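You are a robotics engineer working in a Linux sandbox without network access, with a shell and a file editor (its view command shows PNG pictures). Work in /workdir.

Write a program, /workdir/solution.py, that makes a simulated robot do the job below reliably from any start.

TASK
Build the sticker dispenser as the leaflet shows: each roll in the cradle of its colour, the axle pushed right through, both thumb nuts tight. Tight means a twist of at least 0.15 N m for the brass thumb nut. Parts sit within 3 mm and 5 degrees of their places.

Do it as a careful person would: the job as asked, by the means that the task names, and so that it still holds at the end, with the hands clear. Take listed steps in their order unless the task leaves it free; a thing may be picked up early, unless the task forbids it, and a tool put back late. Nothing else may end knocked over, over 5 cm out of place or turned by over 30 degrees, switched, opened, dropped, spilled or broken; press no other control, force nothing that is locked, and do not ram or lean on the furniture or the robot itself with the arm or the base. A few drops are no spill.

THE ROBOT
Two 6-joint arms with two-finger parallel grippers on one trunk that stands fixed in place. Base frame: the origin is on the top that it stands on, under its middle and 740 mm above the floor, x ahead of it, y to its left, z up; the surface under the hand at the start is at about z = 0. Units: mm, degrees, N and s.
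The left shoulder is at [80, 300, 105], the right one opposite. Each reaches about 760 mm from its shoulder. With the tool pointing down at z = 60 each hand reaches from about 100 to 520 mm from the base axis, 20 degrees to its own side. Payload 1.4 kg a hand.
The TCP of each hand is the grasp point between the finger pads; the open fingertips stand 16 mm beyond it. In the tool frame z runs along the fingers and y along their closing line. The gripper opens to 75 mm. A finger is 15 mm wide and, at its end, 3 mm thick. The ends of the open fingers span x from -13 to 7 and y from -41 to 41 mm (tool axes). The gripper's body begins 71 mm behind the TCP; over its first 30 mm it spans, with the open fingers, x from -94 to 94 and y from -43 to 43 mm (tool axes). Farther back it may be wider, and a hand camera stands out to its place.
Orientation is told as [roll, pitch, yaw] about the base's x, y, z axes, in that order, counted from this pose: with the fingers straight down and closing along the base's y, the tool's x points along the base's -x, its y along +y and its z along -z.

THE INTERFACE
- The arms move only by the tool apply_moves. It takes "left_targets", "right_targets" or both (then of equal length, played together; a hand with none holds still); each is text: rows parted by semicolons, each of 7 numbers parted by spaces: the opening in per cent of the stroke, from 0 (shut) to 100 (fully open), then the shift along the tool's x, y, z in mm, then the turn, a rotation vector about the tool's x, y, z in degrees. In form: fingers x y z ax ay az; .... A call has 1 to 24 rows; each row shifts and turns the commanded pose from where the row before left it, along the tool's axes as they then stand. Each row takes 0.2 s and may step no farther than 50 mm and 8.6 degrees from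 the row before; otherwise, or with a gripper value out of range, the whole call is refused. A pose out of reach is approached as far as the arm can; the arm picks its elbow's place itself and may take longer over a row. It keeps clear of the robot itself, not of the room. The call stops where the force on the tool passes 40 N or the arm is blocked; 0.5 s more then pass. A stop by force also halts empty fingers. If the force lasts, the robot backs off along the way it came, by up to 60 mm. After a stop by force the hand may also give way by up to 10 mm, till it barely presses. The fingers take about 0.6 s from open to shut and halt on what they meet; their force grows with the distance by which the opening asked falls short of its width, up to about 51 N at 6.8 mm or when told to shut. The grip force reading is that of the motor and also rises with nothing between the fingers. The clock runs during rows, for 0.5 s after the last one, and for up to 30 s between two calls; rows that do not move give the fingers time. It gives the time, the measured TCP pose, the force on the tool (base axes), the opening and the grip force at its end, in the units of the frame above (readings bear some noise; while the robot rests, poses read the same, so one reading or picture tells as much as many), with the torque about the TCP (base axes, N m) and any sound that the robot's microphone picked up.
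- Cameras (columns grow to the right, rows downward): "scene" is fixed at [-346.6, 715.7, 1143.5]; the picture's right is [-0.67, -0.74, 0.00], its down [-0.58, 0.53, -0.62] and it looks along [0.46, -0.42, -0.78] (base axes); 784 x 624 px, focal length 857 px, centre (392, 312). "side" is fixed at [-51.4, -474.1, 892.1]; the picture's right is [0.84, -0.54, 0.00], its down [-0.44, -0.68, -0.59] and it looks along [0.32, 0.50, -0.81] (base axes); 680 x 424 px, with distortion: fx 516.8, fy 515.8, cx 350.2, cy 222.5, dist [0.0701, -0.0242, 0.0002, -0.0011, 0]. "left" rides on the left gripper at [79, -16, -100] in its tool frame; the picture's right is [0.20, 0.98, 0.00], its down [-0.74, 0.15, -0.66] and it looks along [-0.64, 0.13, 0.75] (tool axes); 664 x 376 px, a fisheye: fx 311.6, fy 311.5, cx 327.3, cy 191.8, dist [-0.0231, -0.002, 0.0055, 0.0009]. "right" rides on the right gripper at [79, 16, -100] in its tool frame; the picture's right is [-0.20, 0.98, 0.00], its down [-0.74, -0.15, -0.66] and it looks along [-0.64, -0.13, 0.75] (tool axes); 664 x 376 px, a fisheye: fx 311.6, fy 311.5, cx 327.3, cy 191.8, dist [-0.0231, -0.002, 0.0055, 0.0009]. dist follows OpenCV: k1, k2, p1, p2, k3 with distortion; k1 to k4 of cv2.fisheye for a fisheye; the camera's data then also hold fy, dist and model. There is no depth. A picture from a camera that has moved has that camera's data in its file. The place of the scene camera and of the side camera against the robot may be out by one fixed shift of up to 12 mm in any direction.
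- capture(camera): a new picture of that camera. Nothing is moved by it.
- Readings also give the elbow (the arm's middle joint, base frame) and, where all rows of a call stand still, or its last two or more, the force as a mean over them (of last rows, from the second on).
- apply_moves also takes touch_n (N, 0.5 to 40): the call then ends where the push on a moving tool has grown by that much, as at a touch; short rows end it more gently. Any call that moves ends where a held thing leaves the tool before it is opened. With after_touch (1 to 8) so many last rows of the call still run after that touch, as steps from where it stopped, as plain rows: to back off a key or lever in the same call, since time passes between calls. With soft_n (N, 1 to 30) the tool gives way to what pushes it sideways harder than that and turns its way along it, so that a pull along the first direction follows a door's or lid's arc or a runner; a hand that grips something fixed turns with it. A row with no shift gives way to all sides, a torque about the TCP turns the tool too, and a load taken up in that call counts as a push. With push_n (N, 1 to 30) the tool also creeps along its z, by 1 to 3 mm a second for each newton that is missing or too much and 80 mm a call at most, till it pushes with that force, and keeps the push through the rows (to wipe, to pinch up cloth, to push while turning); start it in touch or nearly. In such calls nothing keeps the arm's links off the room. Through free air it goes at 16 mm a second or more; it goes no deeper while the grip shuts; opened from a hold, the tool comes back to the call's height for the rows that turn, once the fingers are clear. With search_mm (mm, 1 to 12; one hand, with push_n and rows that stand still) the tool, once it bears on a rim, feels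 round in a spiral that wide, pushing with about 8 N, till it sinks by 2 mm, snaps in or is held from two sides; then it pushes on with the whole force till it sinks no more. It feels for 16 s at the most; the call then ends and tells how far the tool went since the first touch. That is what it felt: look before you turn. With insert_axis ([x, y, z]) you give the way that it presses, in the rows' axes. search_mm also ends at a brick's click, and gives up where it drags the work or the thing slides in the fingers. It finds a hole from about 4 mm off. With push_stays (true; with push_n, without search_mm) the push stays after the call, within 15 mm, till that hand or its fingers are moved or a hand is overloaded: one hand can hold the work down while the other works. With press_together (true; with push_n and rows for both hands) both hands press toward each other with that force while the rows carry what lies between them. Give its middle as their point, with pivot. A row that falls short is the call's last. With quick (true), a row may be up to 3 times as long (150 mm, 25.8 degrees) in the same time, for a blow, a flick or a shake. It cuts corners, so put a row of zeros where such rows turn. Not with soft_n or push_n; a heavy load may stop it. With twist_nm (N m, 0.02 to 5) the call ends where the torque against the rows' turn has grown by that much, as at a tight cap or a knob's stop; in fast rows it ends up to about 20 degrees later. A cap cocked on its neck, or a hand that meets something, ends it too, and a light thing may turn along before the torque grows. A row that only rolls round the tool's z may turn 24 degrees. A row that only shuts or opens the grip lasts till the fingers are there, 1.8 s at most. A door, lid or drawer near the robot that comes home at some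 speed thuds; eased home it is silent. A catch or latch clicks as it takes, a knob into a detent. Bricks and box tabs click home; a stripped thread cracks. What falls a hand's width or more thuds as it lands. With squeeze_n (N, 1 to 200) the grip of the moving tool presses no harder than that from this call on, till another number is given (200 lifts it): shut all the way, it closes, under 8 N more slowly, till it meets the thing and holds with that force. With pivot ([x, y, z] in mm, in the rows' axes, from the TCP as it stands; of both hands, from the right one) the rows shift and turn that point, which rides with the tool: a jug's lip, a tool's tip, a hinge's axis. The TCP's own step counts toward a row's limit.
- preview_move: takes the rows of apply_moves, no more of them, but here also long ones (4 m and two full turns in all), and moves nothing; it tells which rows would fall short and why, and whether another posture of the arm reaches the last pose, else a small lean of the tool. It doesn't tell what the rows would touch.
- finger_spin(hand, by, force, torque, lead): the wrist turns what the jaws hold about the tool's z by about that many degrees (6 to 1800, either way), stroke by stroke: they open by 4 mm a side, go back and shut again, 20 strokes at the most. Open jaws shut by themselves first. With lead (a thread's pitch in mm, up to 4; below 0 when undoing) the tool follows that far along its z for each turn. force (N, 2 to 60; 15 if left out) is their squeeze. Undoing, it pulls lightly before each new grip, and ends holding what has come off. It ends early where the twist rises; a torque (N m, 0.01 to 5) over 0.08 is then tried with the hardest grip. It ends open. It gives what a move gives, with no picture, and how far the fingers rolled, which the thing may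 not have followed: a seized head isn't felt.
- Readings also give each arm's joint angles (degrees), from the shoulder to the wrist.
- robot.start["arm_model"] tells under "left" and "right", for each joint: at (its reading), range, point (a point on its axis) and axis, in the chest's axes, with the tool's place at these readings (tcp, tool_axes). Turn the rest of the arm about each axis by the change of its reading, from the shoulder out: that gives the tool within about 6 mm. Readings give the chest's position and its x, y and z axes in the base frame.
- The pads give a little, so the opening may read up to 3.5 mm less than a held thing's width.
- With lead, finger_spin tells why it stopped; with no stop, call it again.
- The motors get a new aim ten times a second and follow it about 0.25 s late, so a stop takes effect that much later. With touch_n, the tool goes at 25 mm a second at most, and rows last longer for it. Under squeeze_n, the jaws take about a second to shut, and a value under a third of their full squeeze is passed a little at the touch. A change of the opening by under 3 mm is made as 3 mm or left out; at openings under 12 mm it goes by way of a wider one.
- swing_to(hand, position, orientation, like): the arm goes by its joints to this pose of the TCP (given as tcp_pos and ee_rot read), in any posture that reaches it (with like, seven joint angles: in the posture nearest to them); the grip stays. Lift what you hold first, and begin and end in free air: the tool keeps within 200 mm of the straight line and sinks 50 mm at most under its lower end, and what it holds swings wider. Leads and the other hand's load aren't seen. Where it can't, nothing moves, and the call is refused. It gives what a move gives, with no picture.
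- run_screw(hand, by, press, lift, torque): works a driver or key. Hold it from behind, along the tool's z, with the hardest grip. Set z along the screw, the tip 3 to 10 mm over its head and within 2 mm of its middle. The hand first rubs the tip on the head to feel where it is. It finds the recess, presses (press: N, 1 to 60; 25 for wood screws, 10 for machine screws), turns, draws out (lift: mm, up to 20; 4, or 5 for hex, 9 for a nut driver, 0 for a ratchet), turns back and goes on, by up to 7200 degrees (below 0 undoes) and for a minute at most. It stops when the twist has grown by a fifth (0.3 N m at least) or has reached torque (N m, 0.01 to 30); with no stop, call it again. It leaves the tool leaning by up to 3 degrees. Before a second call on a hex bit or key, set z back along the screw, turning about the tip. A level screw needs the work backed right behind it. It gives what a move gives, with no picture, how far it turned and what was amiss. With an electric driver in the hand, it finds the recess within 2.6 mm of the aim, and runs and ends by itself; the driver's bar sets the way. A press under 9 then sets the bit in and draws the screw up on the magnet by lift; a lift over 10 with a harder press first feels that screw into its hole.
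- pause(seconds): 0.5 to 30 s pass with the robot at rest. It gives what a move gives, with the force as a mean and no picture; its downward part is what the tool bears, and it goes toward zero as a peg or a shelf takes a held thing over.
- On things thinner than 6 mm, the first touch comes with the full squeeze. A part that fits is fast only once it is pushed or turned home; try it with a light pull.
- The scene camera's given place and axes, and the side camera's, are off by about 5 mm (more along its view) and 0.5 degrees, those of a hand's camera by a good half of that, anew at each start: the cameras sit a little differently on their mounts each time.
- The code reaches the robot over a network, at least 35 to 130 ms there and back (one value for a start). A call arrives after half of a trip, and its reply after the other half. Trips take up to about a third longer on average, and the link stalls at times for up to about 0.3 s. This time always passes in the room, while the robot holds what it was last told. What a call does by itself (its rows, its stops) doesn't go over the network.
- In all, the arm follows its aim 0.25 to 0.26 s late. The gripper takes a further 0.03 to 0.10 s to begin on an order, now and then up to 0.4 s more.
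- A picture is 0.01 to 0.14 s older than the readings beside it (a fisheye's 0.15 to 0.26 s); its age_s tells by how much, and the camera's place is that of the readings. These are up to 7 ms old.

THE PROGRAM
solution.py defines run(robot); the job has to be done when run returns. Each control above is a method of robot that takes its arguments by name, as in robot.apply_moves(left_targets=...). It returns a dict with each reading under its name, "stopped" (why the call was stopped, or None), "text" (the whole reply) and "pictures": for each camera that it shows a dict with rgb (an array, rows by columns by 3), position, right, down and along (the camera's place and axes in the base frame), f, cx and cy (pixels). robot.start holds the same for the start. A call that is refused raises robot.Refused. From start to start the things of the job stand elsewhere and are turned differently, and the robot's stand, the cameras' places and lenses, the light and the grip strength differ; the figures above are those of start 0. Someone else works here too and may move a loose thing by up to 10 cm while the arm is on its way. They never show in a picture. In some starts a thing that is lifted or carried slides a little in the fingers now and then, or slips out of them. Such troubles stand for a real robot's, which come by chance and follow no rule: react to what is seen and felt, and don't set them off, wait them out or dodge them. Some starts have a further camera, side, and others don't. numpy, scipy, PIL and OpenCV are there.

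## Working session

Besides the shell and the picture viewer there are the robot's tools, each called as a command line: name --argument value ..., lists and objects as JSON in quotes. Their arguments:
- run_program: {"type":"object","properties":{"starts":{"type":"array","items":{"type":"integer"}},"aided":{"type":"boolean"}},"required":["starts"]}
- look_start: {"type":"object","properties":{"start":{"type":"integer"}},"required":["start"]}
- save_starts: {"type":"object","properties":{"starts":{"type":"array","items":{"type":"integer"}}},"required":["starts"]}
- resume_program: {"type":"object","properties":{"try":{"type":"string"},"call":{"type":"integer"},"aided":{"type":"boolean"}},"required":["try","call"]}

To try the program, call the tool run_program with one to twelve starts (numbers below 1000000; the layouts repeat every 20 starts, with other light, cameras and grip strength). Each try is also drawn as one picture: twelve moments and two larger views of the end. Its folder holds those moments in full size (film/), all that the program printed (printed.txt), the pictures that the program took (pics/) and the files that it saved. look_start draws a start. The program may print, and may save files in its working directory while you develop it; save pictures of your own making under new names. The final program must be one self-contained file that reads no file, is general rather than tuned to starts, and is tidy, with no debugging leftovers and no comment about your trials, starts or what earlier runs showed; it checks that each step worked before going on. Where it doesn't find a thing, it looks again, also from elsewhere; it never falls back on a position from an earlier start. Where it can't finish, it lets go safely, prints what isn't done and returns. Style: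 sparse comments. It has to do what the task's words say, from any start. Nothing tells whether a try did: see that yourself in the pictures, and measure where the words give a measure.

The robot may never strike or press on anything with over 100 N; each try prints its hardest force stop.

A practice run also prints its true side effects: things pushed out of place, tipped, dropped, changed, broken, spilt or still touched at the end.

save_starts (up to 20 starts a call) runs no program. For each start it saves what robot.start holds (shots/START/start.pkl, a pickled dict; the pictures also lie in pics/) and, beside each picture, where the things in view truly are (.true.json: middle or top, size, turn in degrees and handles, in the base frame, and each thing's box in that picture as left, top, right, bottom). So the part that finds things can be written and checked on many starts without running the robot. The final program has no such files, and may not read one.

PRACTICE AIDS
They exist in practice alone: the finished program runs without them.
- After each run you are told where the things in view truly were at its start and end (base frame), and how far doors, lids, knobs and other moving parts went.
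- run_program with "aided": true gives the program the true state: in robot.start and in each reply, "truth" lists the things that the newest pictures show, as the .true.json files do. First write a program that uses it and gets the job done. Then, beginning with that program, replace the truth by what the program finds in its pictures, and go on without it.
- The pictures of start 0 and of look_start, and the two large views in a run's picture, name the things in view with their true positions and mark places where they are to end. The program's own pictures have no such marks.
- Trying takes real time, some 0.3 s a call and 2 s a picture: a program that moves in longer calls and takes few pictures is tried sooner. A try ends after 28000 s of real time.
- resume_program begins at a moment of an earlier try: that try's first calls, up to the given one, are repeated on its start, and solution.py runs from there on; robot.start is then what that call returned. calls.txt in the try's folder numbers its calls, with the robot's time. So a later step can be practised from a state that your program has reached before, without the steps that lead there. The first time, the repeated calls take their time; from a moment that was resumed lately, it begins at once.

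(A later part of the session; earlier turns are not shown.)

```bash
cd /workdir && cat src/k_hands.py
```

```text
# ---------------------------------------------------------------- finding, taking and setting down

class Workshop(Scene):
    def nearer(self, place):
        """The arms, the one whose foot is nearer to the place first."""
        return sorted(self.arms, key=lambda arm: norm(act(self.belief.base(), FOOT[arm.side]) - place))

    def glance(self, points, distance, seen=None, **wishes):
        """A view of the points by whichever arm can give one, or None."""
        for arm in self.nearer(np.mean(points, axis=0)):
            try:
                self.park(self.other(arm))
                return self.inspect(arm, points, distance, seen, **wishes)
            except Trouble:
                continue
        return None

    def record(self, part, T, views=()):
        part.T, part.last, part.near = T, T, T[:3, 3]
        for view in views:
            view.blockers = [b for b in view.blockers if b[0] is not part.shape] + [(part.shape, T, 0.7)]
            view.open = {}

    def refit(self, part, views, T=None):
        """Corrects the pose of a resting part; False if the views do not show it there."""
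        T = part.T if T is None else T
        frame = pose(T[:3, 3])
        sigma = (3, 3, 1, 1.5, 1.5, 4) if len(views) == 1 else (3, 3, 3, 4, 4, 4)
        poses = around(T, frame, (6, 6, 0, 0, 0, 9), (1.5, 1.5, 1, 1, 1, 3))
        merit = search(views, part.shape, poses, 1.2, 100) - 0.004 * norm(poses[:, :3, 3] - T[:3, 3])
        fits = [align(views, part.shape, T, sigma, frame, (4, 3, 2, 2), start) for start in (T, poses[merit.argmax()])]
        merit, fit = max(((rating(part, views, fit, True), fit) for fit in fits), key=lambda found: found[0])
        if merit > LIKELY:
            self.record(part, part.nearest_twin(fit.T, T), views)
        return merit > LIKELY

    def gauge(self, part, views):
        """Measures how far a part in the row leans or has slid; False if the views do not show it in its seat."""
        frame, give = pose(act(part.goal, part.pivot)), np.array(part.give)
        starts = [frame @ nudge(k * give * (give == give.max())) @ inv(frame) @ part.goal for k in (0, -0.7, 0.7, -1.4, 1.4)]
        fit = max((align(views, part.shape, part.goal, give, frame, (3, 2, 2), start) for start in starts), key=lambda f: f.lead)
        if fit.lead > 2:
            self.record(part, fit.T, views)
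        return fit.lead > 2

    def study(self, part, T, expected=False):
        """Looks closely from two sides at what seems to be the part."""
        seen = []
        views = [view for view in (self.glance(act(T, part.skin[::5]), 200, seen) for _ in range(2)) if view]
        mark = act(T, part.mark)
        as_it_was = [(T[:3, :3], T[2, 3] - floors(mark, 0.01)[0])]
        found = [match(part, views, mark, 9, as_it_was, (-6, 0, 6), expected), match(part, views, mark, 12, part.rests)]
        if max(merit for merit, _ in found) < 1.3 * SURE:
            found.append(match(part, views, mark, 12, part.askew, (0, 6, 12, 20)))
        merit, T = max(found, key=lambda f: f[0])
        if merit > SURE:
            self.record(part, T)
        return merit > SURE

    def find(self, part, views=()):
        """Searches ever farther from where the part was last known."""
        part.T, views, refuted = None, list(views), []
        if part.last is not None and self.study(part, part.last, True):
            return True
        spots = sorted(box(np.linspace(-230, 190, 4), np.linspace(-400, 440, 6), [20]), key=lambda spot: norm(spot - part.near))
        near = part.near * (1, 1, 0) + 20 * Z
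        for wanted, spot in [(1, near), (2, near)] + [(n, spot) for n in (1, 2) for spot in spots]:
            patch = spot + box((-75, 0, 75), (-75, 0, 75), [0])
            close = [view for view in views if norm(view.T[:3, 3] - spot) < 430]
            if sum(view.shows(patch).mean() > 0.75 for view in close) < wanted:
                view = self.glance(patch, 260, [unit(spot - view.T[:3, 3]) for view in close])
                if view is None:
                    continue
                views.append(view)
                close.append(view)
            elif part.colour:
                continue
            merit, T = detect(part, close[-3:], self.obstacles(), spot)
            if merit > LIKELY and all(norm(T[:3, 3] - place) > 10 for place in refuted):
                if self.study(part, T):
                    return True
                refuted.append(T[:3, 3])
        return False

    def fit_held(self, arm, views):
        """Finds how the part sits in the fingers, where it may have slid and tipped, and gives its pose."""
        part, tool = arm.part, views[0].tool
        T, frame, sigma = tool @ arm.hold, tool @ pose((0, 0, 5)), (1, 0.4, 1.5, 0.5, 2, 0.5)

        def slid(starts, spans):
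            guesses = []
            for start in starts:
                poses = around(start, frame, spans, (1, 1, 1, 1, 3, 1))
                slides, tilts = poses[:, :3, 3] - T[:3, 3], norm(turn_of(poses[:, :3, :3] @ T[:3, :3].T))
                odds = norm(slides * (0.004, 0.004, 0.002)) + 0.008 * np.maximum(slides[:, 2], 0) + 0.002 * tilts
                merits = search(views, part.shape, poses, 1.0, 120) - odds / len(starts) ** 0.5
                guesses.append((merits.max(), poses[merits.argmax()]))
            found = [align(views, part.shape, guess, sigma, frame, (3, 2, 2)) for _, guess in sorted(guesses, key=lambda g: -g[0])[:3]]
            return [fit for fit in found if arm.touches(inv(tool) @ fit.T)]

        def worth(fit):
            change = norm(gap(T, fit.T) * (1, 1, 1, 0.3, 0.3, 0.3))
            return fit.lead - min(7, 2.5 * change) - 0.15 * change

        fits = [align(views, part.shape, T, sigma, frame, (3, 2, 2)), *slid([T], (5, 0, 12, 0, 12, 0))]
        if max(fit.share for fit in fits) < 0.55:
            fits += slid(around(up(T, -12), frame, (0, 0, 9, 0, 36, 0), (1, 1, 9, 1, 9, 1))[1:], (12, 0, 4, 0, 3, 0))
        fit = max(fits, key=worth)
        arm.sure = worth(fit) > 2
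        if arm.sure:
            arm.hold = inv(tool) @ part.nearest_twin(fit.T, T)
        return tool @ arm.hold

    def see_held(self, arm, watched=False):
        return self.fit_held(arm, [self.look(hand) for hand in ([arm, self.other(arm)] if watched else [arm])])

    def watch(self, arm, points, along, poses):
        """Brings the other hand's camera to see points of the held part, clear of the poses that this will pass."""
        reserved = [arm.aim(T @ inv(arm.hold)) for T in poses]
        try:
            self.inspect(self.other(arm), points, 210, skip=arm.part.shape, along=along, reserved=reserved)
            return True
        except Trouble:
            self.park(self.other(arm))
            return False

    def pick(self, part, move, lift=25):
        arm, grip = move.arm, move.grip
        self.park(self.other(arm))
        part.T, arm.opening = move.start, grip.wide
        self.travel(arm, arm.aim(back(part.T @ grip.T, 42)))
        if not self.refit(part, [self.look(arm)]):
            part.T = None
            raise Trouble(f'the {part.name} is not where it was')
        if not np.less(part.off(part.T, move.start), (4, 6)).all():
            raise Trouble(f'the {part.name} has moved')
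        tool = part.T @ grip.T
        if arm.miss(back(tool, 42), 2, (0, 0, 0)) > 1:
            arm.line(back(tool, 30))
            arm.settle(back(tool, 30), (2, 2, 4), tries=1)
        arm.line(tool, rest=1)
        arm.line(tool) if arm.miss(tool, 2.5, (0, 0, 0)) > 1 else None
        slip = gap(np.eye(4), inv(arm.T) @ tool) * (1, 0, 1, 0, 1, 0)
        arm.set_opening(0, squeeze_n=part.squeeze)
        if not grip.width - min(4.5, grip.width / 2) < arm.width < grip.width + 2.5:
            part.T = None
            raise Trouble(f'the fingers did not close on the {part.name}')
        part.grip_width = arm.width
        arm.part, arm.grip, arm.hold = part, grip, nudge(slip) @ inv(grip.T)
        part.T = None
        if lift:
            lifted = up(arm.T, lift)
            arm.line(lifted)
            if lifted[2, 3] - arm.T[2, 3] > 10:
                arm.line(tool)
                self.release(arm)
                raise Trouble(f'the {part.name} does not come away')

    def release(self, arm):
        part, arm.part = arm.part, None
        self.record(part, arm.T @ arm.hold)
        arm.set_opening(arm.grip.loose)
        arm.line(back(arm.T, 40), 8, rest=1)
        if not self.refit(part, [self.look(arm)]):
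            part.T = None

    def pinch(self, part):
        """Closes the fingers on a seated part where it ought to stand, which rights and centres it, and lets go."""
        obstacles = self.obstacles(without=part)
        reaches = [Reach(self, arm, part, part.goal, True, obstacles, lambda tools: [], grips=part.pinches) for arm in self.arms]
        options = [(*reach.best(g), reach.arm, grip) for reach in reaches for g, grip in enumerate(part.pinches)]
        _, T, arm, grip = min(options, key=lambda option: option[0])
        if T is None:
            raise Trouble(f'no hand can set the {part.name} straight')
        tool = T @ grip.T
        arm.shunned.append(arm.aim(tool))
        self.park(self.other(arm))
        arm.opening = grip.wide
        self.travel(arm, arm.aim(back(tool, 42)))
        self.look(arm)
        arm.settle(back(tool, 20), (1.5, 0.8, 3))
        self.look(arm)
        arm.line(tool, rest=1)
        arm.set_opening(0, squeeze_n=20)
        arm.set_opening(grip.wide)
        arm.line(back(tool, 42))
        self.record(part, part.goal)

    def bring(self, arm, T, within, points, watched=False):
        """Moves the held part in free air until the pictures show its points where they are at T."""
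        arm.line(T @ inv(arm.hold))
        for _ in range(4):
            arm.settle(T @ inv(arm.hold), np.multiply(within, 0.85), act(arm.hold, points))
            if (abs(act(self.see_held(arm, watched), points) - act(T, points)) < within).all():
                return

    def leaving(self, arm, T):
        """The cost and the pose for leaving the part at T, as it now sits in the fingers."""
        grip = copy.copy(arm.grip)
        grip.T = inv(arm.hold)
        return Reach(self, arm, arm.part, T, False, self.obstacles(), grips=[grip]).best(0)

    def seat(self, arm, goal, heights, within, points=(0, 0, 0), watched=False, along=None, seated=(1.6, 1.6, 2.5)):
        """Lowers the held part into its seat from the first height, and from the second if it got below that."""
        self.travel(arm, arm.aim(up(goal, heights[0] + 12) @ inv(arm.hold)))
        now, watching, height = self.see_held(arm), False, heights[0]
        for attempt in range(5):
            if norm(turn_of((arm.hold @ arm.grip.T)[:3, :3])) > 8:
                goal = self.leaving(arm, goal)[1]
                if goal is None:
                    raise Trouble(f'the {arm.part.name} has tipped in the fingers')
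                self.travel(arm, arm.aim(up(goal, heights[0] + 12) @ inv(arm.hold)))
                arm.grip = copy.copy(arm.grip)
                arm.grip.T, height = inv(arm.hold), heights[0]
            if not watching and (watched or attempt == 2 or not arm.sure):
                watching = self.watch(arm, act(now, arm.part.skin[::4]), along, [goal, up(goal, 70)])
                self.see_held(arm, watching)
            self.bring(arm, up(goal, height), within, points, watching)
            for wiggle in (False, True):
                pressed = up(goal, -3.5) @ inv(arm.hold)
                arm.shake(pressed, 1.3) if wiggle else arm.line(pressed, 4, rest=1)
                now = self.see_held(arm, watching)
                off = act(now, points) - act(goal, points)
                if (abs(off[..., :2]) < seated[:2]).all() and (off[..., 2] < seated[2]).all():
                    return
                if off[..., 2].max() > 14:
                    break
            height = heights[int(off[..., 2].max() < heights[1] - 3)]
            arm.line(up(arm.T, max(3, height - off[..., 2].min())), 4)
        raise Trouble(f'the {arm.part.name} does not sit down')
```

```bash
cd /workdir && cat src/i_scene.py src/e_belief.py
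```

```text
# ---------------------------------------------------------------- the scene: what stands where, and getting about in it

PARKED = {'left': np.array([20.0, -20, 95, 80, 0, 0]), 'right': np.array([-20.0, -20, 95, 80, 0, 0])}
STAND = Shape().solid(box((24, 96), (200, 400), (-3, 3))).solid(box((24, 96), (-400, -200), (-3, 3)))
STAND = STAND.solid(lathe((0, 0, 0), Z, [(0, 60), (45, 60)], 16)).solid(lathe((0, 0, 0), Z, [(45, 38), (90, 38)], 12)).done()
BOARD_COLOUR = np.array([1.08, 1.02, 0.90])
LEANS = np.array([attitude(r, p, 0) @ turn(Z * y) for r in range(-45, 46, 15) for p in range(-45, 46, 15) for y in range(0, 360, 30)])
AIMS = [(unit(np.array([-0.42, side, 0.9])), far, cost + 1.5 * abs(side))
        for side in (0, 0.6, -0.6) for far, cost in ((1, 0), (1.25, 0.6), (1.55, 1.5))]
FAR, CRUISE = 30.0, 78.0
DETOURS = [(0, 0), (110, 0), (135, 0), (160, 0), (200, 0), (160, 50), (240, 0), (220, 70), (160, -50), (220, -80), (280, 100), (160, -130)]


def back(T, by):
    return T @ pose((0, 0, -by))


def up(T, by):
    return shifted(T, Z * by)


def limbs(frames):
    shoulder, elbow, wrist, hand = frames[1:5, :3, 3]
    return [(frames[0, :3, 3] * (1, 1, 0), frames[0, :3, 3], 38), (shoulder, elbow, 36), (elbow, wrist, 38), (wrist, hand, 36)]


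class Obstacles:
    def __init__(self, solids, rods=(), balls=None):
        self.planes, corners, self.rods, self.balls = [], [], rods, balls
        for shape, T in solids:
            for (planes, _, _), faces in zip(shape.solids, shape.faces):
                self.planes.append(planes @ inv(T))
                corners.append(act(T, faces.reshape(-1, 3)))
        self.low, self.high = np.array([c.min(0) for c in corners]), np.array([c.max(0) for c in corners])

    def clearance(self, points, berth=0.0):
        reach = FAR + np.max(berth)
        room, low, high = np.full(len(points), reach), self.low - reach, self.high + reach
        for k in np.flatnonzero(((low < points.max(0)) & (high > points.min(0))).all(1)):
            near = np.flatnonzero(((points > low[k]) & (points < high[k])).all(1))
            room[near] = np.minimum(room[near], (points[near] @ self.planes[k][:, :3].T + self.planes[k][:, 3]).max(1))
        for a, b, radius in self.rods:
            room = np.minimum(room, off_segment(points, a, b) - radius)
        return min(FAR, (room - berth).min())


class Scene:
    def __init__(self, robot):
        self.robot, self.belief = robot, Belief()
        self.arms = [Arm(robot, side, self.belief) for side in ('left', 'right')]
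        self.parts, self.board = [], np.eye(4)

    def other(self, arm):
        return self.arms[arm is self.arms[0]]

    def obstacles(self, arm=None, without=None, reserved=()):
        """All that stands about; if an arm is named, also its partner, as it stands and at the reserved readings."""
        base = self.belief.base()
        solids = [(BASE, np.eye(4)), (BOARD, self.board), (ROOM, self.board), (STAND, base)]
        solids += [(p.shape, p.T) for p in self.parts if p.T is not None and p is not without]
        rods = [(act(base, (0, 0, 85)), act(base, (-100, 0, 900)), 30)]
        if arm is None:
            return Obstacles(solids, rods)
        partner = self.other(arm)
        for q in (partner.q, *reserved):
            frames = self.belief.frames(partner.side, q)
            solids += partner.solids(frames[-1], partner.width) + [(CAMERA_BODY, frames[-1])]
            solids += [(partner.part.shape, frames[-1] @ partner.hold)] if partner.part else []
            rods += limbs(frames)
        return Obstacles(solids, rods, np.vstack([body(partner.side, q) for q in (partner.q, *reserved)]))

    def clearance(self, arm, q, obstacles, width, load=False):
        frames = self.belief.frames(arm.side, q)
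        points, berth = arm.skin(width, load)
        points = act(frames[-1], points)
        links = np.vstack([np.linspace(a, b, 6) for a, b, _ in limbs(frames)[2:]])
        room = min(0.65 * (own_room(arm.side, q) + 14), obstacles.clearance(points, berth), obstacles.clearance(links, 38))
        if obstacles.balls is not None:
            own = body(arm.side, q)[:, None]
            room = min(room, (norm(own[..., :3] - obstacles.balls[:, :3]) - own[..., 3] - obstacles.balls[:, 3]).min() - 22)
        return room

    # ------------------------------------------------------------ travel

    def _raised(self, arm, q, level, pull):
        T = chain(arm.side, q)[-1]
        inward = unit((FOOT[arm.side] - T[:3, 3]) * (1, 1, 0))
        T = shifted(T, Z * max(0, level - T[2, 3]) + inward * pull)
        return np.clip(joints(arm.side, T), LOWEST + 2, HIGHEST - 2)

    @staticmethod
    def _rows(arm, a, b):
        tools = [chain(arm.side, q)[-1] for q in np.linspace(a, b, 5)]
        steps = np.array([gap(A, B) for A, B in zip(tools, tools[1:])])
        return 4 * max(norm(steps[:, :3]).max() / 38, norm(steps[:, 3:]).max() / 7.6)

    def _slack(self, arm, probes, obstacles, want):
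        """By how much a way keeps clearer than it must; near its ends it may come as close as they do."""
        width = arm.width if arm.part else max(arm.width, arm.opening)
        rooms = np.array([self.clearance(arm, q, obstacles, width, True) for q in probes])
        tools = np.array([self.belief.frames(arm.side, q)[-1] for q in probes])
        lows = placed(tools, arm.skin(width, True)[0][::3])[..., 2].min(1)
        needs, floor = want, CRUISE
        for end in (0, -1):
            way = tools[:, :3, 3] - tools[end, :3, 3]
            needs = np.minimum(needs, rooms[end] + 0.15 * norm(way) - 2)
            floor = np.minimum(floor, lows[end] + 0.7 * norm(way[:, :2]) - 25)
        return min((rooms - needs).min(), (lows - floor).min() / 10)

    def way(self, arm, q, want=14.0):
        """The lowest way to the joint readings that keeps clear of everything, or None."""
        obstacles, ways = self.obstacles(arm), []
        for level, pull in DETOURS:
            stops = [arm.q, self._raised(arm, arm.q, level, pull), self._raised(arm, q, level, pull), q]
            legs = [(a, b, self._rows(arm, a, b)) for a, b in zip(stops, stops[1:]) if abs(a - b).max() > 0.05]
            if not legs:
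                return [q]
            probes = np.vstack([np.linspace(a, b, int(rows * 2.5) + 2) for a, b, rows in legs])
            slack = self._slack(arm, probes, obstacles, want)
            way = [a + (b - a) * share for a, b, rows in legs for share in eased(rows)]
            if slack > 4 - want and (self.parked(self.other(arm)) or 'other arm' not in arm.preview(way)):
                ways.append((slack, way))
                if slack > 0:
                    break
        return max(ways, key=lambda way: way[0])[1] if ways else None

    def travel(self, arm, q):
        arm.sync()
        way = self.way(arm, q)
        if way is None:
            raise Trouble(f'there is no free way for the {arm.side} arm')
        arm.follow(way, rest=2)

    @staticmethod
    def parked(arm):
        return abs(arm.q - PARKED[arm.side]).max() < 5

    def park(self, arm):
        if not self.parked(arm):
            self.travel(arm, PARKED[arm.side])

    # ------------------------------------------------------------ looking

    def blockers(self, arm=None, T=None, width=None):
        """What hides things, with the arm's hand at T."""
        found = [(BASE, np.eye(4), -0.2), (BOARD, self.board, -0.2), (ROOM, self.board, 0.0)]
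        found += [(p.shape, p.T, 0.7) for p in self.parts if p.T is not None]
        for hand in self.arms:
            own = hand is arm
            at = T if own else hand.T
            found += [(shape, S, 1.2 if own else 3.0) for shape, S in hand.solids(at, width if own and width else hand.width)]
            found += [] if own else [(CAMERA_BODY, at, 5.0)]
            found += [(hand.part.shape, at @ hand.hold, 1.0)] if hand.part else []
        return found

    def place_view(self, view, arm, T):
        view.T, view.tool, view.blockers = T @ arm.mount, T, self.blockers(arm, T)

    def snap(self, arm):
        view = View(self.robot.capture(camera=arm.side)['pictures'][arm.side])
        self.place_view(view, arm, arm.T)
        view.balance = arm.balance
        return view

    def look(self, arm):
        view = self.snap(arm)
        self.localise(view, arm)
        return view

    def localise(self, view, arm, guess=None):
        """Corrects the hand's pose by the edges of base and board in its picture.

        Where a free fit explains the picture clearly better than the belief allows, the belief is loosened.
        """
        kit, doubt = BASE.beside(BOARD, self.board), self.belief.doubt(arm.side, arm.q)[1]
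        shift, tilt = np.sqrt([np.linalg.eigvalsh(part)[-1] for part in (doubt[:3, :3], doubt[3:, 3:])])
        starts = [np.eye(4) if guess is None else guess]
        fit = align([view], kit, np.eye(4), doubt, view.tool, (5, 4, 3, 2, 2), starts[0])
        span = np.clip(2.5 * (tilt + shift / 4), 3.5 * (fit.share < 0.6), 8)
        if span > 1.6:
            poses = around(starts[0], view.T, (0, 0, 8, span, span, max(1.5, 2 * tilt)), (1, 1, 8, 0.5, 0.5, 1.5))
            starts.append(poses[search([view], kit, poses, 2, 200).argmax()])
        loose = doubt + np.diag([5, 5, 5, 2, 2, 2]) ** 2
        free = max((align([view], kit, np.eye(4), loose, view.tool, (6, 6, 5, 5, 4, 3, 2, 2), start) for start in starts), key=lambda f: f.share)
        if guess is None and self.follow_base(view, free):
            self.place_view(view, arm, arm.T)
            return self.localise(view, arm, free.T)
        for loosened in range(5):
            if free.share < max(0.5, fit.share * (1.04 + 8 / (fit.count + 1))):
                break
            if loosened:
                self.belief.loosen(arm.side, 0.004 * 4 ** loosened)
            fit = align([view], kit, np.eye(4), self.belief.doubt(arm.side, arm.q)[1], view.tool, (4, 3, 2, 2), free.T)
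        view.located = fit.share > 0.45 and fit.count > 30
        if view.located:
            self.belief.learn(arm.side, arm.q, inv(fit.T) @ view.tool, fit.spread)
            self.place_view(view, arm, inv(fit.T) @ view.tool)
            arm.balance = self.white_balance(view)
        return fit

    def base_slip(self, view, joint):
        """The board's step, seen from the base, where base and board fit the view clearly better apart; else None."""
        fits, gains, loose, flat = [], [], (8, 8, 5, 2, 2, 4), [0, 1, 5]
        for shape, T in ((BASE, np.eye(4)), (BOARD, self.board)):
            if view.extent(shape, joint.T @ T) < 220:
                return None
            fit = align([view], shape, joint.T @ T, loose, np.eye(4), (4, 3, 2, 2))
            if fit.share < 0.55:
                poses = around(joint.T @ T, joint.T, (16, 16, 0, 0, 0, 7), (2, 2, 1, 1, 1, 1))
                start = poses[search([view], shape, poses, 2, 150).argmax()]
                fit = max(fit, align([view], shape, start, loose, np.eye(4), (4, 3, 2, 2)), key=lambda f: f.share)
            fits.append(fit)
            gains.append(fit.share - align([view], shape, joint.T @ T, (0.01,) * 6, None, (2,)).share)
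        base, board = fits
        weights, step = np.linalg.inv(base.spread + board.spread)[flat], np.zeros(6)
        step[flat] = np.linalg.solve(weights[:, flat], weights @ gap(np.eye(4), inv(base.T) @ board.T @ inv(self.board)))
        if min(base.share, board.share) < 0.55 or max(gains) < 0.15 or norm(step * (1, 1, 0, 0, 0, 2)) < 1.2:
            return None
        kept, slid = (align([view], BASE.beside(BOARD, T @ self.board), base.T, loose, np.eye(4), (3, 2, 2)) for T in (np.eye(4), nudge(step)))
        return step if slid.lead > max(kept.lead, joint.lead) + 12 + 0.04 * joint.shown else None

    def follow_base(self, view, joint):
        """If the base has slid, keeps the frame with it by shifting all else the other way."""
        step = self.base_slip(view, joint)
        if step is not None:
            self.board = nudge(step) @ self.board
            self.belief.unsettle(step)
            for part in self.parts:
                if part.T is not None and not on_base(part.T[:3, 3]):
                    part.T = part.last = nudge(step) @ part.T
        return step is not None

    @staticmethod
    def white_balance(view):
        points = box(np.arange(-130, 171, 15), np.arange(-430, 431, 15), [BOARD_TOP + 0.5])
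        colours = view.colours(view.pixels(points[view.shows(points)]))
        if len(colours) > 30:
            board = np.median(colours / (colours.mean(1, keepdims=True) + 1e-3), axis=0)
            view.balance, view.tints = np.clip(BOARD_COLOUR / board, 0.75, 1.3), {}
        return view.balance

    def calibrate_camera(self, arm, views):
        """Finds how the camera sits on the hand from the outlines of the fingers."""
        fingers = Shape()
        for finger, way in arm.fingers:
            for faces, look in zip(finger.faces, (DARK, DARK, None)):
                fingers.solid(np.unique(faces.reshape(-1, 3), axis=0) + (0, way * arm.width / 2, 0), look, 1.2)
        fingers.rows = [row for row in fingers.rows if (fingers.corners[list(row[:2]), 2] != KNUCKLE).any()]
        views = [copy.copy(view) for view in views]
        for view in views:
            view.T, view.blockers = arm.mount, [(PALM, pose((4, 0, 5)), 0.0)]
        poses = around(np.eye(4), np.eye(4), (12, 12, 12, 0, 0, 0), (2, 1, 2, 1, 1, 1))
        start = poses[search(views, fingers.done(), poses, 2.5, 150).argmax()]
        fit = align(views, fingers, np.eye(4), (3, 3, 3, 0.25, 0.25, 0.25), arm.mount, (6, 4, 3, 2, 2), start)
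        if fit.share > 0.55:
            arm.mount = inv(fit.T) @ arm.mount
        return fit

    def viewpoints(self, arm, points, distance, seen, skip=None, along=None, reserved=()):
        """Yields joint readings from which the arm's camera shows the points, the best first, with the line of sight.

        The line is unlike those already seen along, and as near as may be to the axis `along`.
        """
        points = np.asarray(points, float).reshape(-1, 3)
        turns = np.vstack([LEANS] * len(AIMS))
        sights = np.vstack([LEANS @ aim for aim, _, _ in AIMS])
        ranges, costs = (np.repeat([aim[k] for aim in AIMS], len(LEANS)) for k in (1, 2))
        stand = poses_of(points.mean(0) - sights * distance * ranges[:, None] - turns @ arm.mount[:3, 3], turns)
        qs, spares = self.belief.readings(arm.side, stand)
        costs = costs + 2 * (1 + sights[:, 2]) + 2 * (1 + turns[:, 2, 2]) + abs(qs - arm.q).max(1) / 100
        for direction in seen:
            costs += 3 * np.clip(1 - norm(sights - direction) / 0.6, 0, 1)
        if along is not None:
            costs += 7 * np.maximum(0.7 - abs(sights @ along), 0)
        usable = np.flatnonzero((spares > 3) & (stand[:, 2, 3] > CRUISE + 20))
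        obstacles, probe, rated = self.obstacles(arm, reserved=reserved), View(arm.lens), []
        for k in [*usable[np.argsort(costs[usable])[:900]], None]:
            while rated and (k is None or rated[0][0] <= costs[k]):
                best = heapq.heappop(rated)[1]
                yield qs[best], sights[best]
            if k is not None and self.clearance(arm, qs[k], obstacles, arm.opening, True) > 20:
                probe.T, probe.blockers = stand[k] @ arm.mount, self.blockers(arm, stand[k], arm.opening)
                heapq.heappush(rated, (costs[k] + 8 * (1 - probe.shows(points, skip).mean()), k))

    def face(self, arm, points, distance, seen=None, **wishes):
        arm.opening, seen, barred = arm.STROKE, [] if seen is None else seen, []
        arm.sync()
        for q, sight in self.viewpoints(arm, points, distance, seen, **wishes):
            if any(abs(q - other).max() < 20 for other in barred):
                continue
            way = self.way(arm, q)
            if way is not None:
                seen.append(sight)
                return arm.follow(way, rest=2)
            barred.append(q)
            if len(barred) > 7:
                break
        raise Trouble(f'the {arm.side} arm has no place to look from')

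    def inspect(self, arm, points, distance, seen=None, **wishes):
        self.face(arm, points, distance, seen, **wishes)
        return self.look(arm)

    # ------------------------------------------------------------ finding the kit

    @staticmethod
    def spot_cradles(view):
        """The kit's pose as the view shows it, by the row of coloured cradles, or None."""
        xs, ys, step, best = np.arange(-240, 241, 2.0), np.arange(-420, 421, 2.0), 2, (0, None)
        for yaw in range(-24, 25, 4):
            R = turn(Z * yaw)
            pixels = view.pixels(np.stack(np.meshgrid(xs, ys, [34.0], indexing='ij'), -1)[:, :, 0] @ R.T)
            total = 0
            for colour, y in CRADLES.items():
                tint = view.colours(pixels, view.tint(colour)) * view.inside(pixels)
                tint = cv2.blur(cv2.dilate(tint, np.ones((3, 3))), (11, 9))
                total += np.minimum(*(np.roll(tint, (-x // step, -round(y / step)), (0, 1)) for x in (18, -18)))
            i, j = np.unravel_index(total.argmax(), total.shape)
            best = max(best, (total[i, j], pose(R @ (xs[i], ys[j], 0), R)), key=lambda b: b[0])
        return best[1] if best[0] > 2.6 else None

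    def orient(self, arm, first):
        """Calibrates the arm's camera and finds the kit with it."""
        seen = []
        views = [View(self.robot.start['pictures'][arm.side])] if arm.width > 74 else []
        for y in (0, 0, 110, -110, 0):
            spots = box((-30, 30), (y - 100, y, y + 100), [WEDGE_TOP + 5])
            self.face(arm, spots, 300 if first else 250, seen)
            view = self.snap(arm)
            views.append(view)
            if self.calibrate_camera(arm, views).share <= 0.55:
                continue
            self.place_view(view, arm, arm.T)
            kit = self.spot_cradles(view)
            if kit is not None and first:
                self.belief.kit = self.belief.kit @ kit
                self.place_view(view, arm, arm.T)
                kit = np.eye(4)
            if kit is not None:
                self.localise(view, arm, kit)
                if view.located:
                    return view
        raise Trouble(f'the {arm.side} camera does not find the base')


# ---------------------------------------------------------------- where the hands truly are

class Belief:
    """A Kalman filter that turns joint readings into true tool poses in the kit's frame.

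    Its state is the kit's shift and turn and, for each arm, joint offsets, sag under load,
    the seat of the foot, the seat of the tool and the play left in each joint.
    """
    OFFSET, SAG, SEAT, TOOL, PLAY = slice(0, 6), slice(6, 10), slice(10, 16), slice(16, 22), slice(22, 28)
    SPREAD = np.array([1.5, 1.5, 2, 2.5, 2.5, 2.5, 0.1, 0.2, 0.4, 0.4, 5, 5, 3, 0.6, 0.6, 0.3,
                       1.2, 1.2, 1.5, 0.25, 0.25, 0.1, 0.17, 0.07, 0.07, 0.1, 0.14, 0.1])
    PICTURE_NOISE = np.diag(np.array([0.2, 0.2, 0.3, 0.06, 0.06, 0.06]) ** 2)

    def __init__(self):
        self.kit = pose((305, 55, 0))
        self.index = {'left': 3 + np.arange(28), 'right': 31 + np.arange(28)}
        self.x = np.zeros(59)
        self.P = np.diag(np.r_[25, 25, 3, self.SPREAD, self.SPREAD] ** 2)

    @staticmethod
    def loads(q):
        """Rough gravity torques on the four middle joints (N m)."""
        a = np.radians(q)
        upper, fore, hand = a[..., 1], a[..., 1] + a[..., 2] - 0.24, a[..., 1:4].sum(-1)
        x, y = 0.5 * np.cos(a[..., 5]), -0.5 * np.sin(a[..., 5])
        y, z = y * np.cos(a[..., 4]) + 0.55 * np.sin(a[..., 4]), 1 + 0.55 * np.cos(a[..., 4]) - y * np.sin(a[..., 4])
        wrist = x * np.cos(hand) + z * np.sin(hand)
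        elbow = wrist + 4.7 * (np.sin(fore) - 1)
        return np.stack([elbow + 7.8 * np.sin(upper), elbow, wrist, y * np.cos(hand)], -1)

    def base(self, x=None):
        """The robot's base frame, seen from the kit."""
        x = self.x if x is None else x
        return inv(self.kit @ pose((x[0], x[1], 0), turn(Z * x[2])))

    def _errors(self, side, q, x):
        own = x[self.index[side]]
        bend = np.zeros(np.shape(q)) + own[self.OFFSET] + own[self.PLAY]
        bend[..., 1:5] += own[self.SAG] * self.loads(q)
        return self.base(x) @ pose(FOOT[side]) @ nudge(own[self.SEAT]) @ pose(-FOOT[side]), bend, nudge(own[self.TOOL])

    def frames(self, side, q, x=None):
        stand, bend, tool = self._errors(side, q, self.x if x is None else x)
        frames = stand @ chain(side, q + bend)
        frames[-1] = frames[-1] @ tool
        return frames

    def readings(self, side, T):
        """The joint readings at which the tool truly stands at T, and the degrees to spare."""
        stand, _, tool = self._errors(side, np.zeros(6), self.x)
        true = joints(side, inv(stand) @ T @ inv(tool))
        q = true - self._errors(side, true, self.x)[1]
        return q, spare(q)

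    def drift(self, side, travel):
        play = self.index[side][self.PLAY]
        kept = np.exp(-travel / np.array([0.5, 4, 4, 4, 3, 3]))
        self.x[play] *= kept
        self.P[play] *= kept[:, None]
        self.P[:, play] *= kept
        self.P[play, play] += self.SPREAD[self.PLAY] ** 2 * (1 - kept ** 2)

    def loosen(self, side, share):
        self.P[self.index[side], self.index[side]] += share * self.SPREAD ** 2

    def unsettle(self, step):
        self.P[:3, :3] += np.diag(step[[0, 1, 5]] ** 2 + (0.5, 0.5, 0.05))

    def doubt(self, side, q):
        """How the tool's pose, in its own axes, hangs on the state, and its covariance."""
        back = inv(self.frames(side, q)[-1])
        C = np.zeros((6, len(self.x)))
        for k in (0, 1, 2, *self.index[side]):
            x = self.x.copy()
            x[k] += 0.01
            C[:, k] = gap(np.eye(4), back @ self.frames(side, q, x)[-1]) / 0.01
        return C, C @ self.P @ C.T + self.PICTURE_NOISE

    def learn(self, side, q, T, spread):
        C, before = self.doubt(side, q)
        gain = self.P @ C.T @ np.linalg.inv(before)
        start = self.x
        for _ in range(2):
            error = gap(np.eye(4), inv(self.frames(side, q)[-1]) @ T)
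            self.x = start + gain @ (error + C @ (self.x - start))
        self.P = self.P - gain @ (before - spread) @ gain.T
```

```bash
cd /workdir && cat dev/show.py; python dev/show.py 022_start57 161,162,163,164,165,166 1 2
```

```text
# usage: show.py run n1,n2,.. [scale] [cols] [nomarks]
exec(open('/workdir/dev/lib.py').read())
L=load(sys.argv[1]); s=float(sys.argv[3]) if len(sys.argv)>3 else 1.2
cols=int(sys.argv[4]) if len(sys.argv)>4 else 2
mont([show(L[int(n)],s,marks=len(sys.argv)<6) for n in sys.argv[2].split(',')],cols,'/workdir/v/m.png',1)
```

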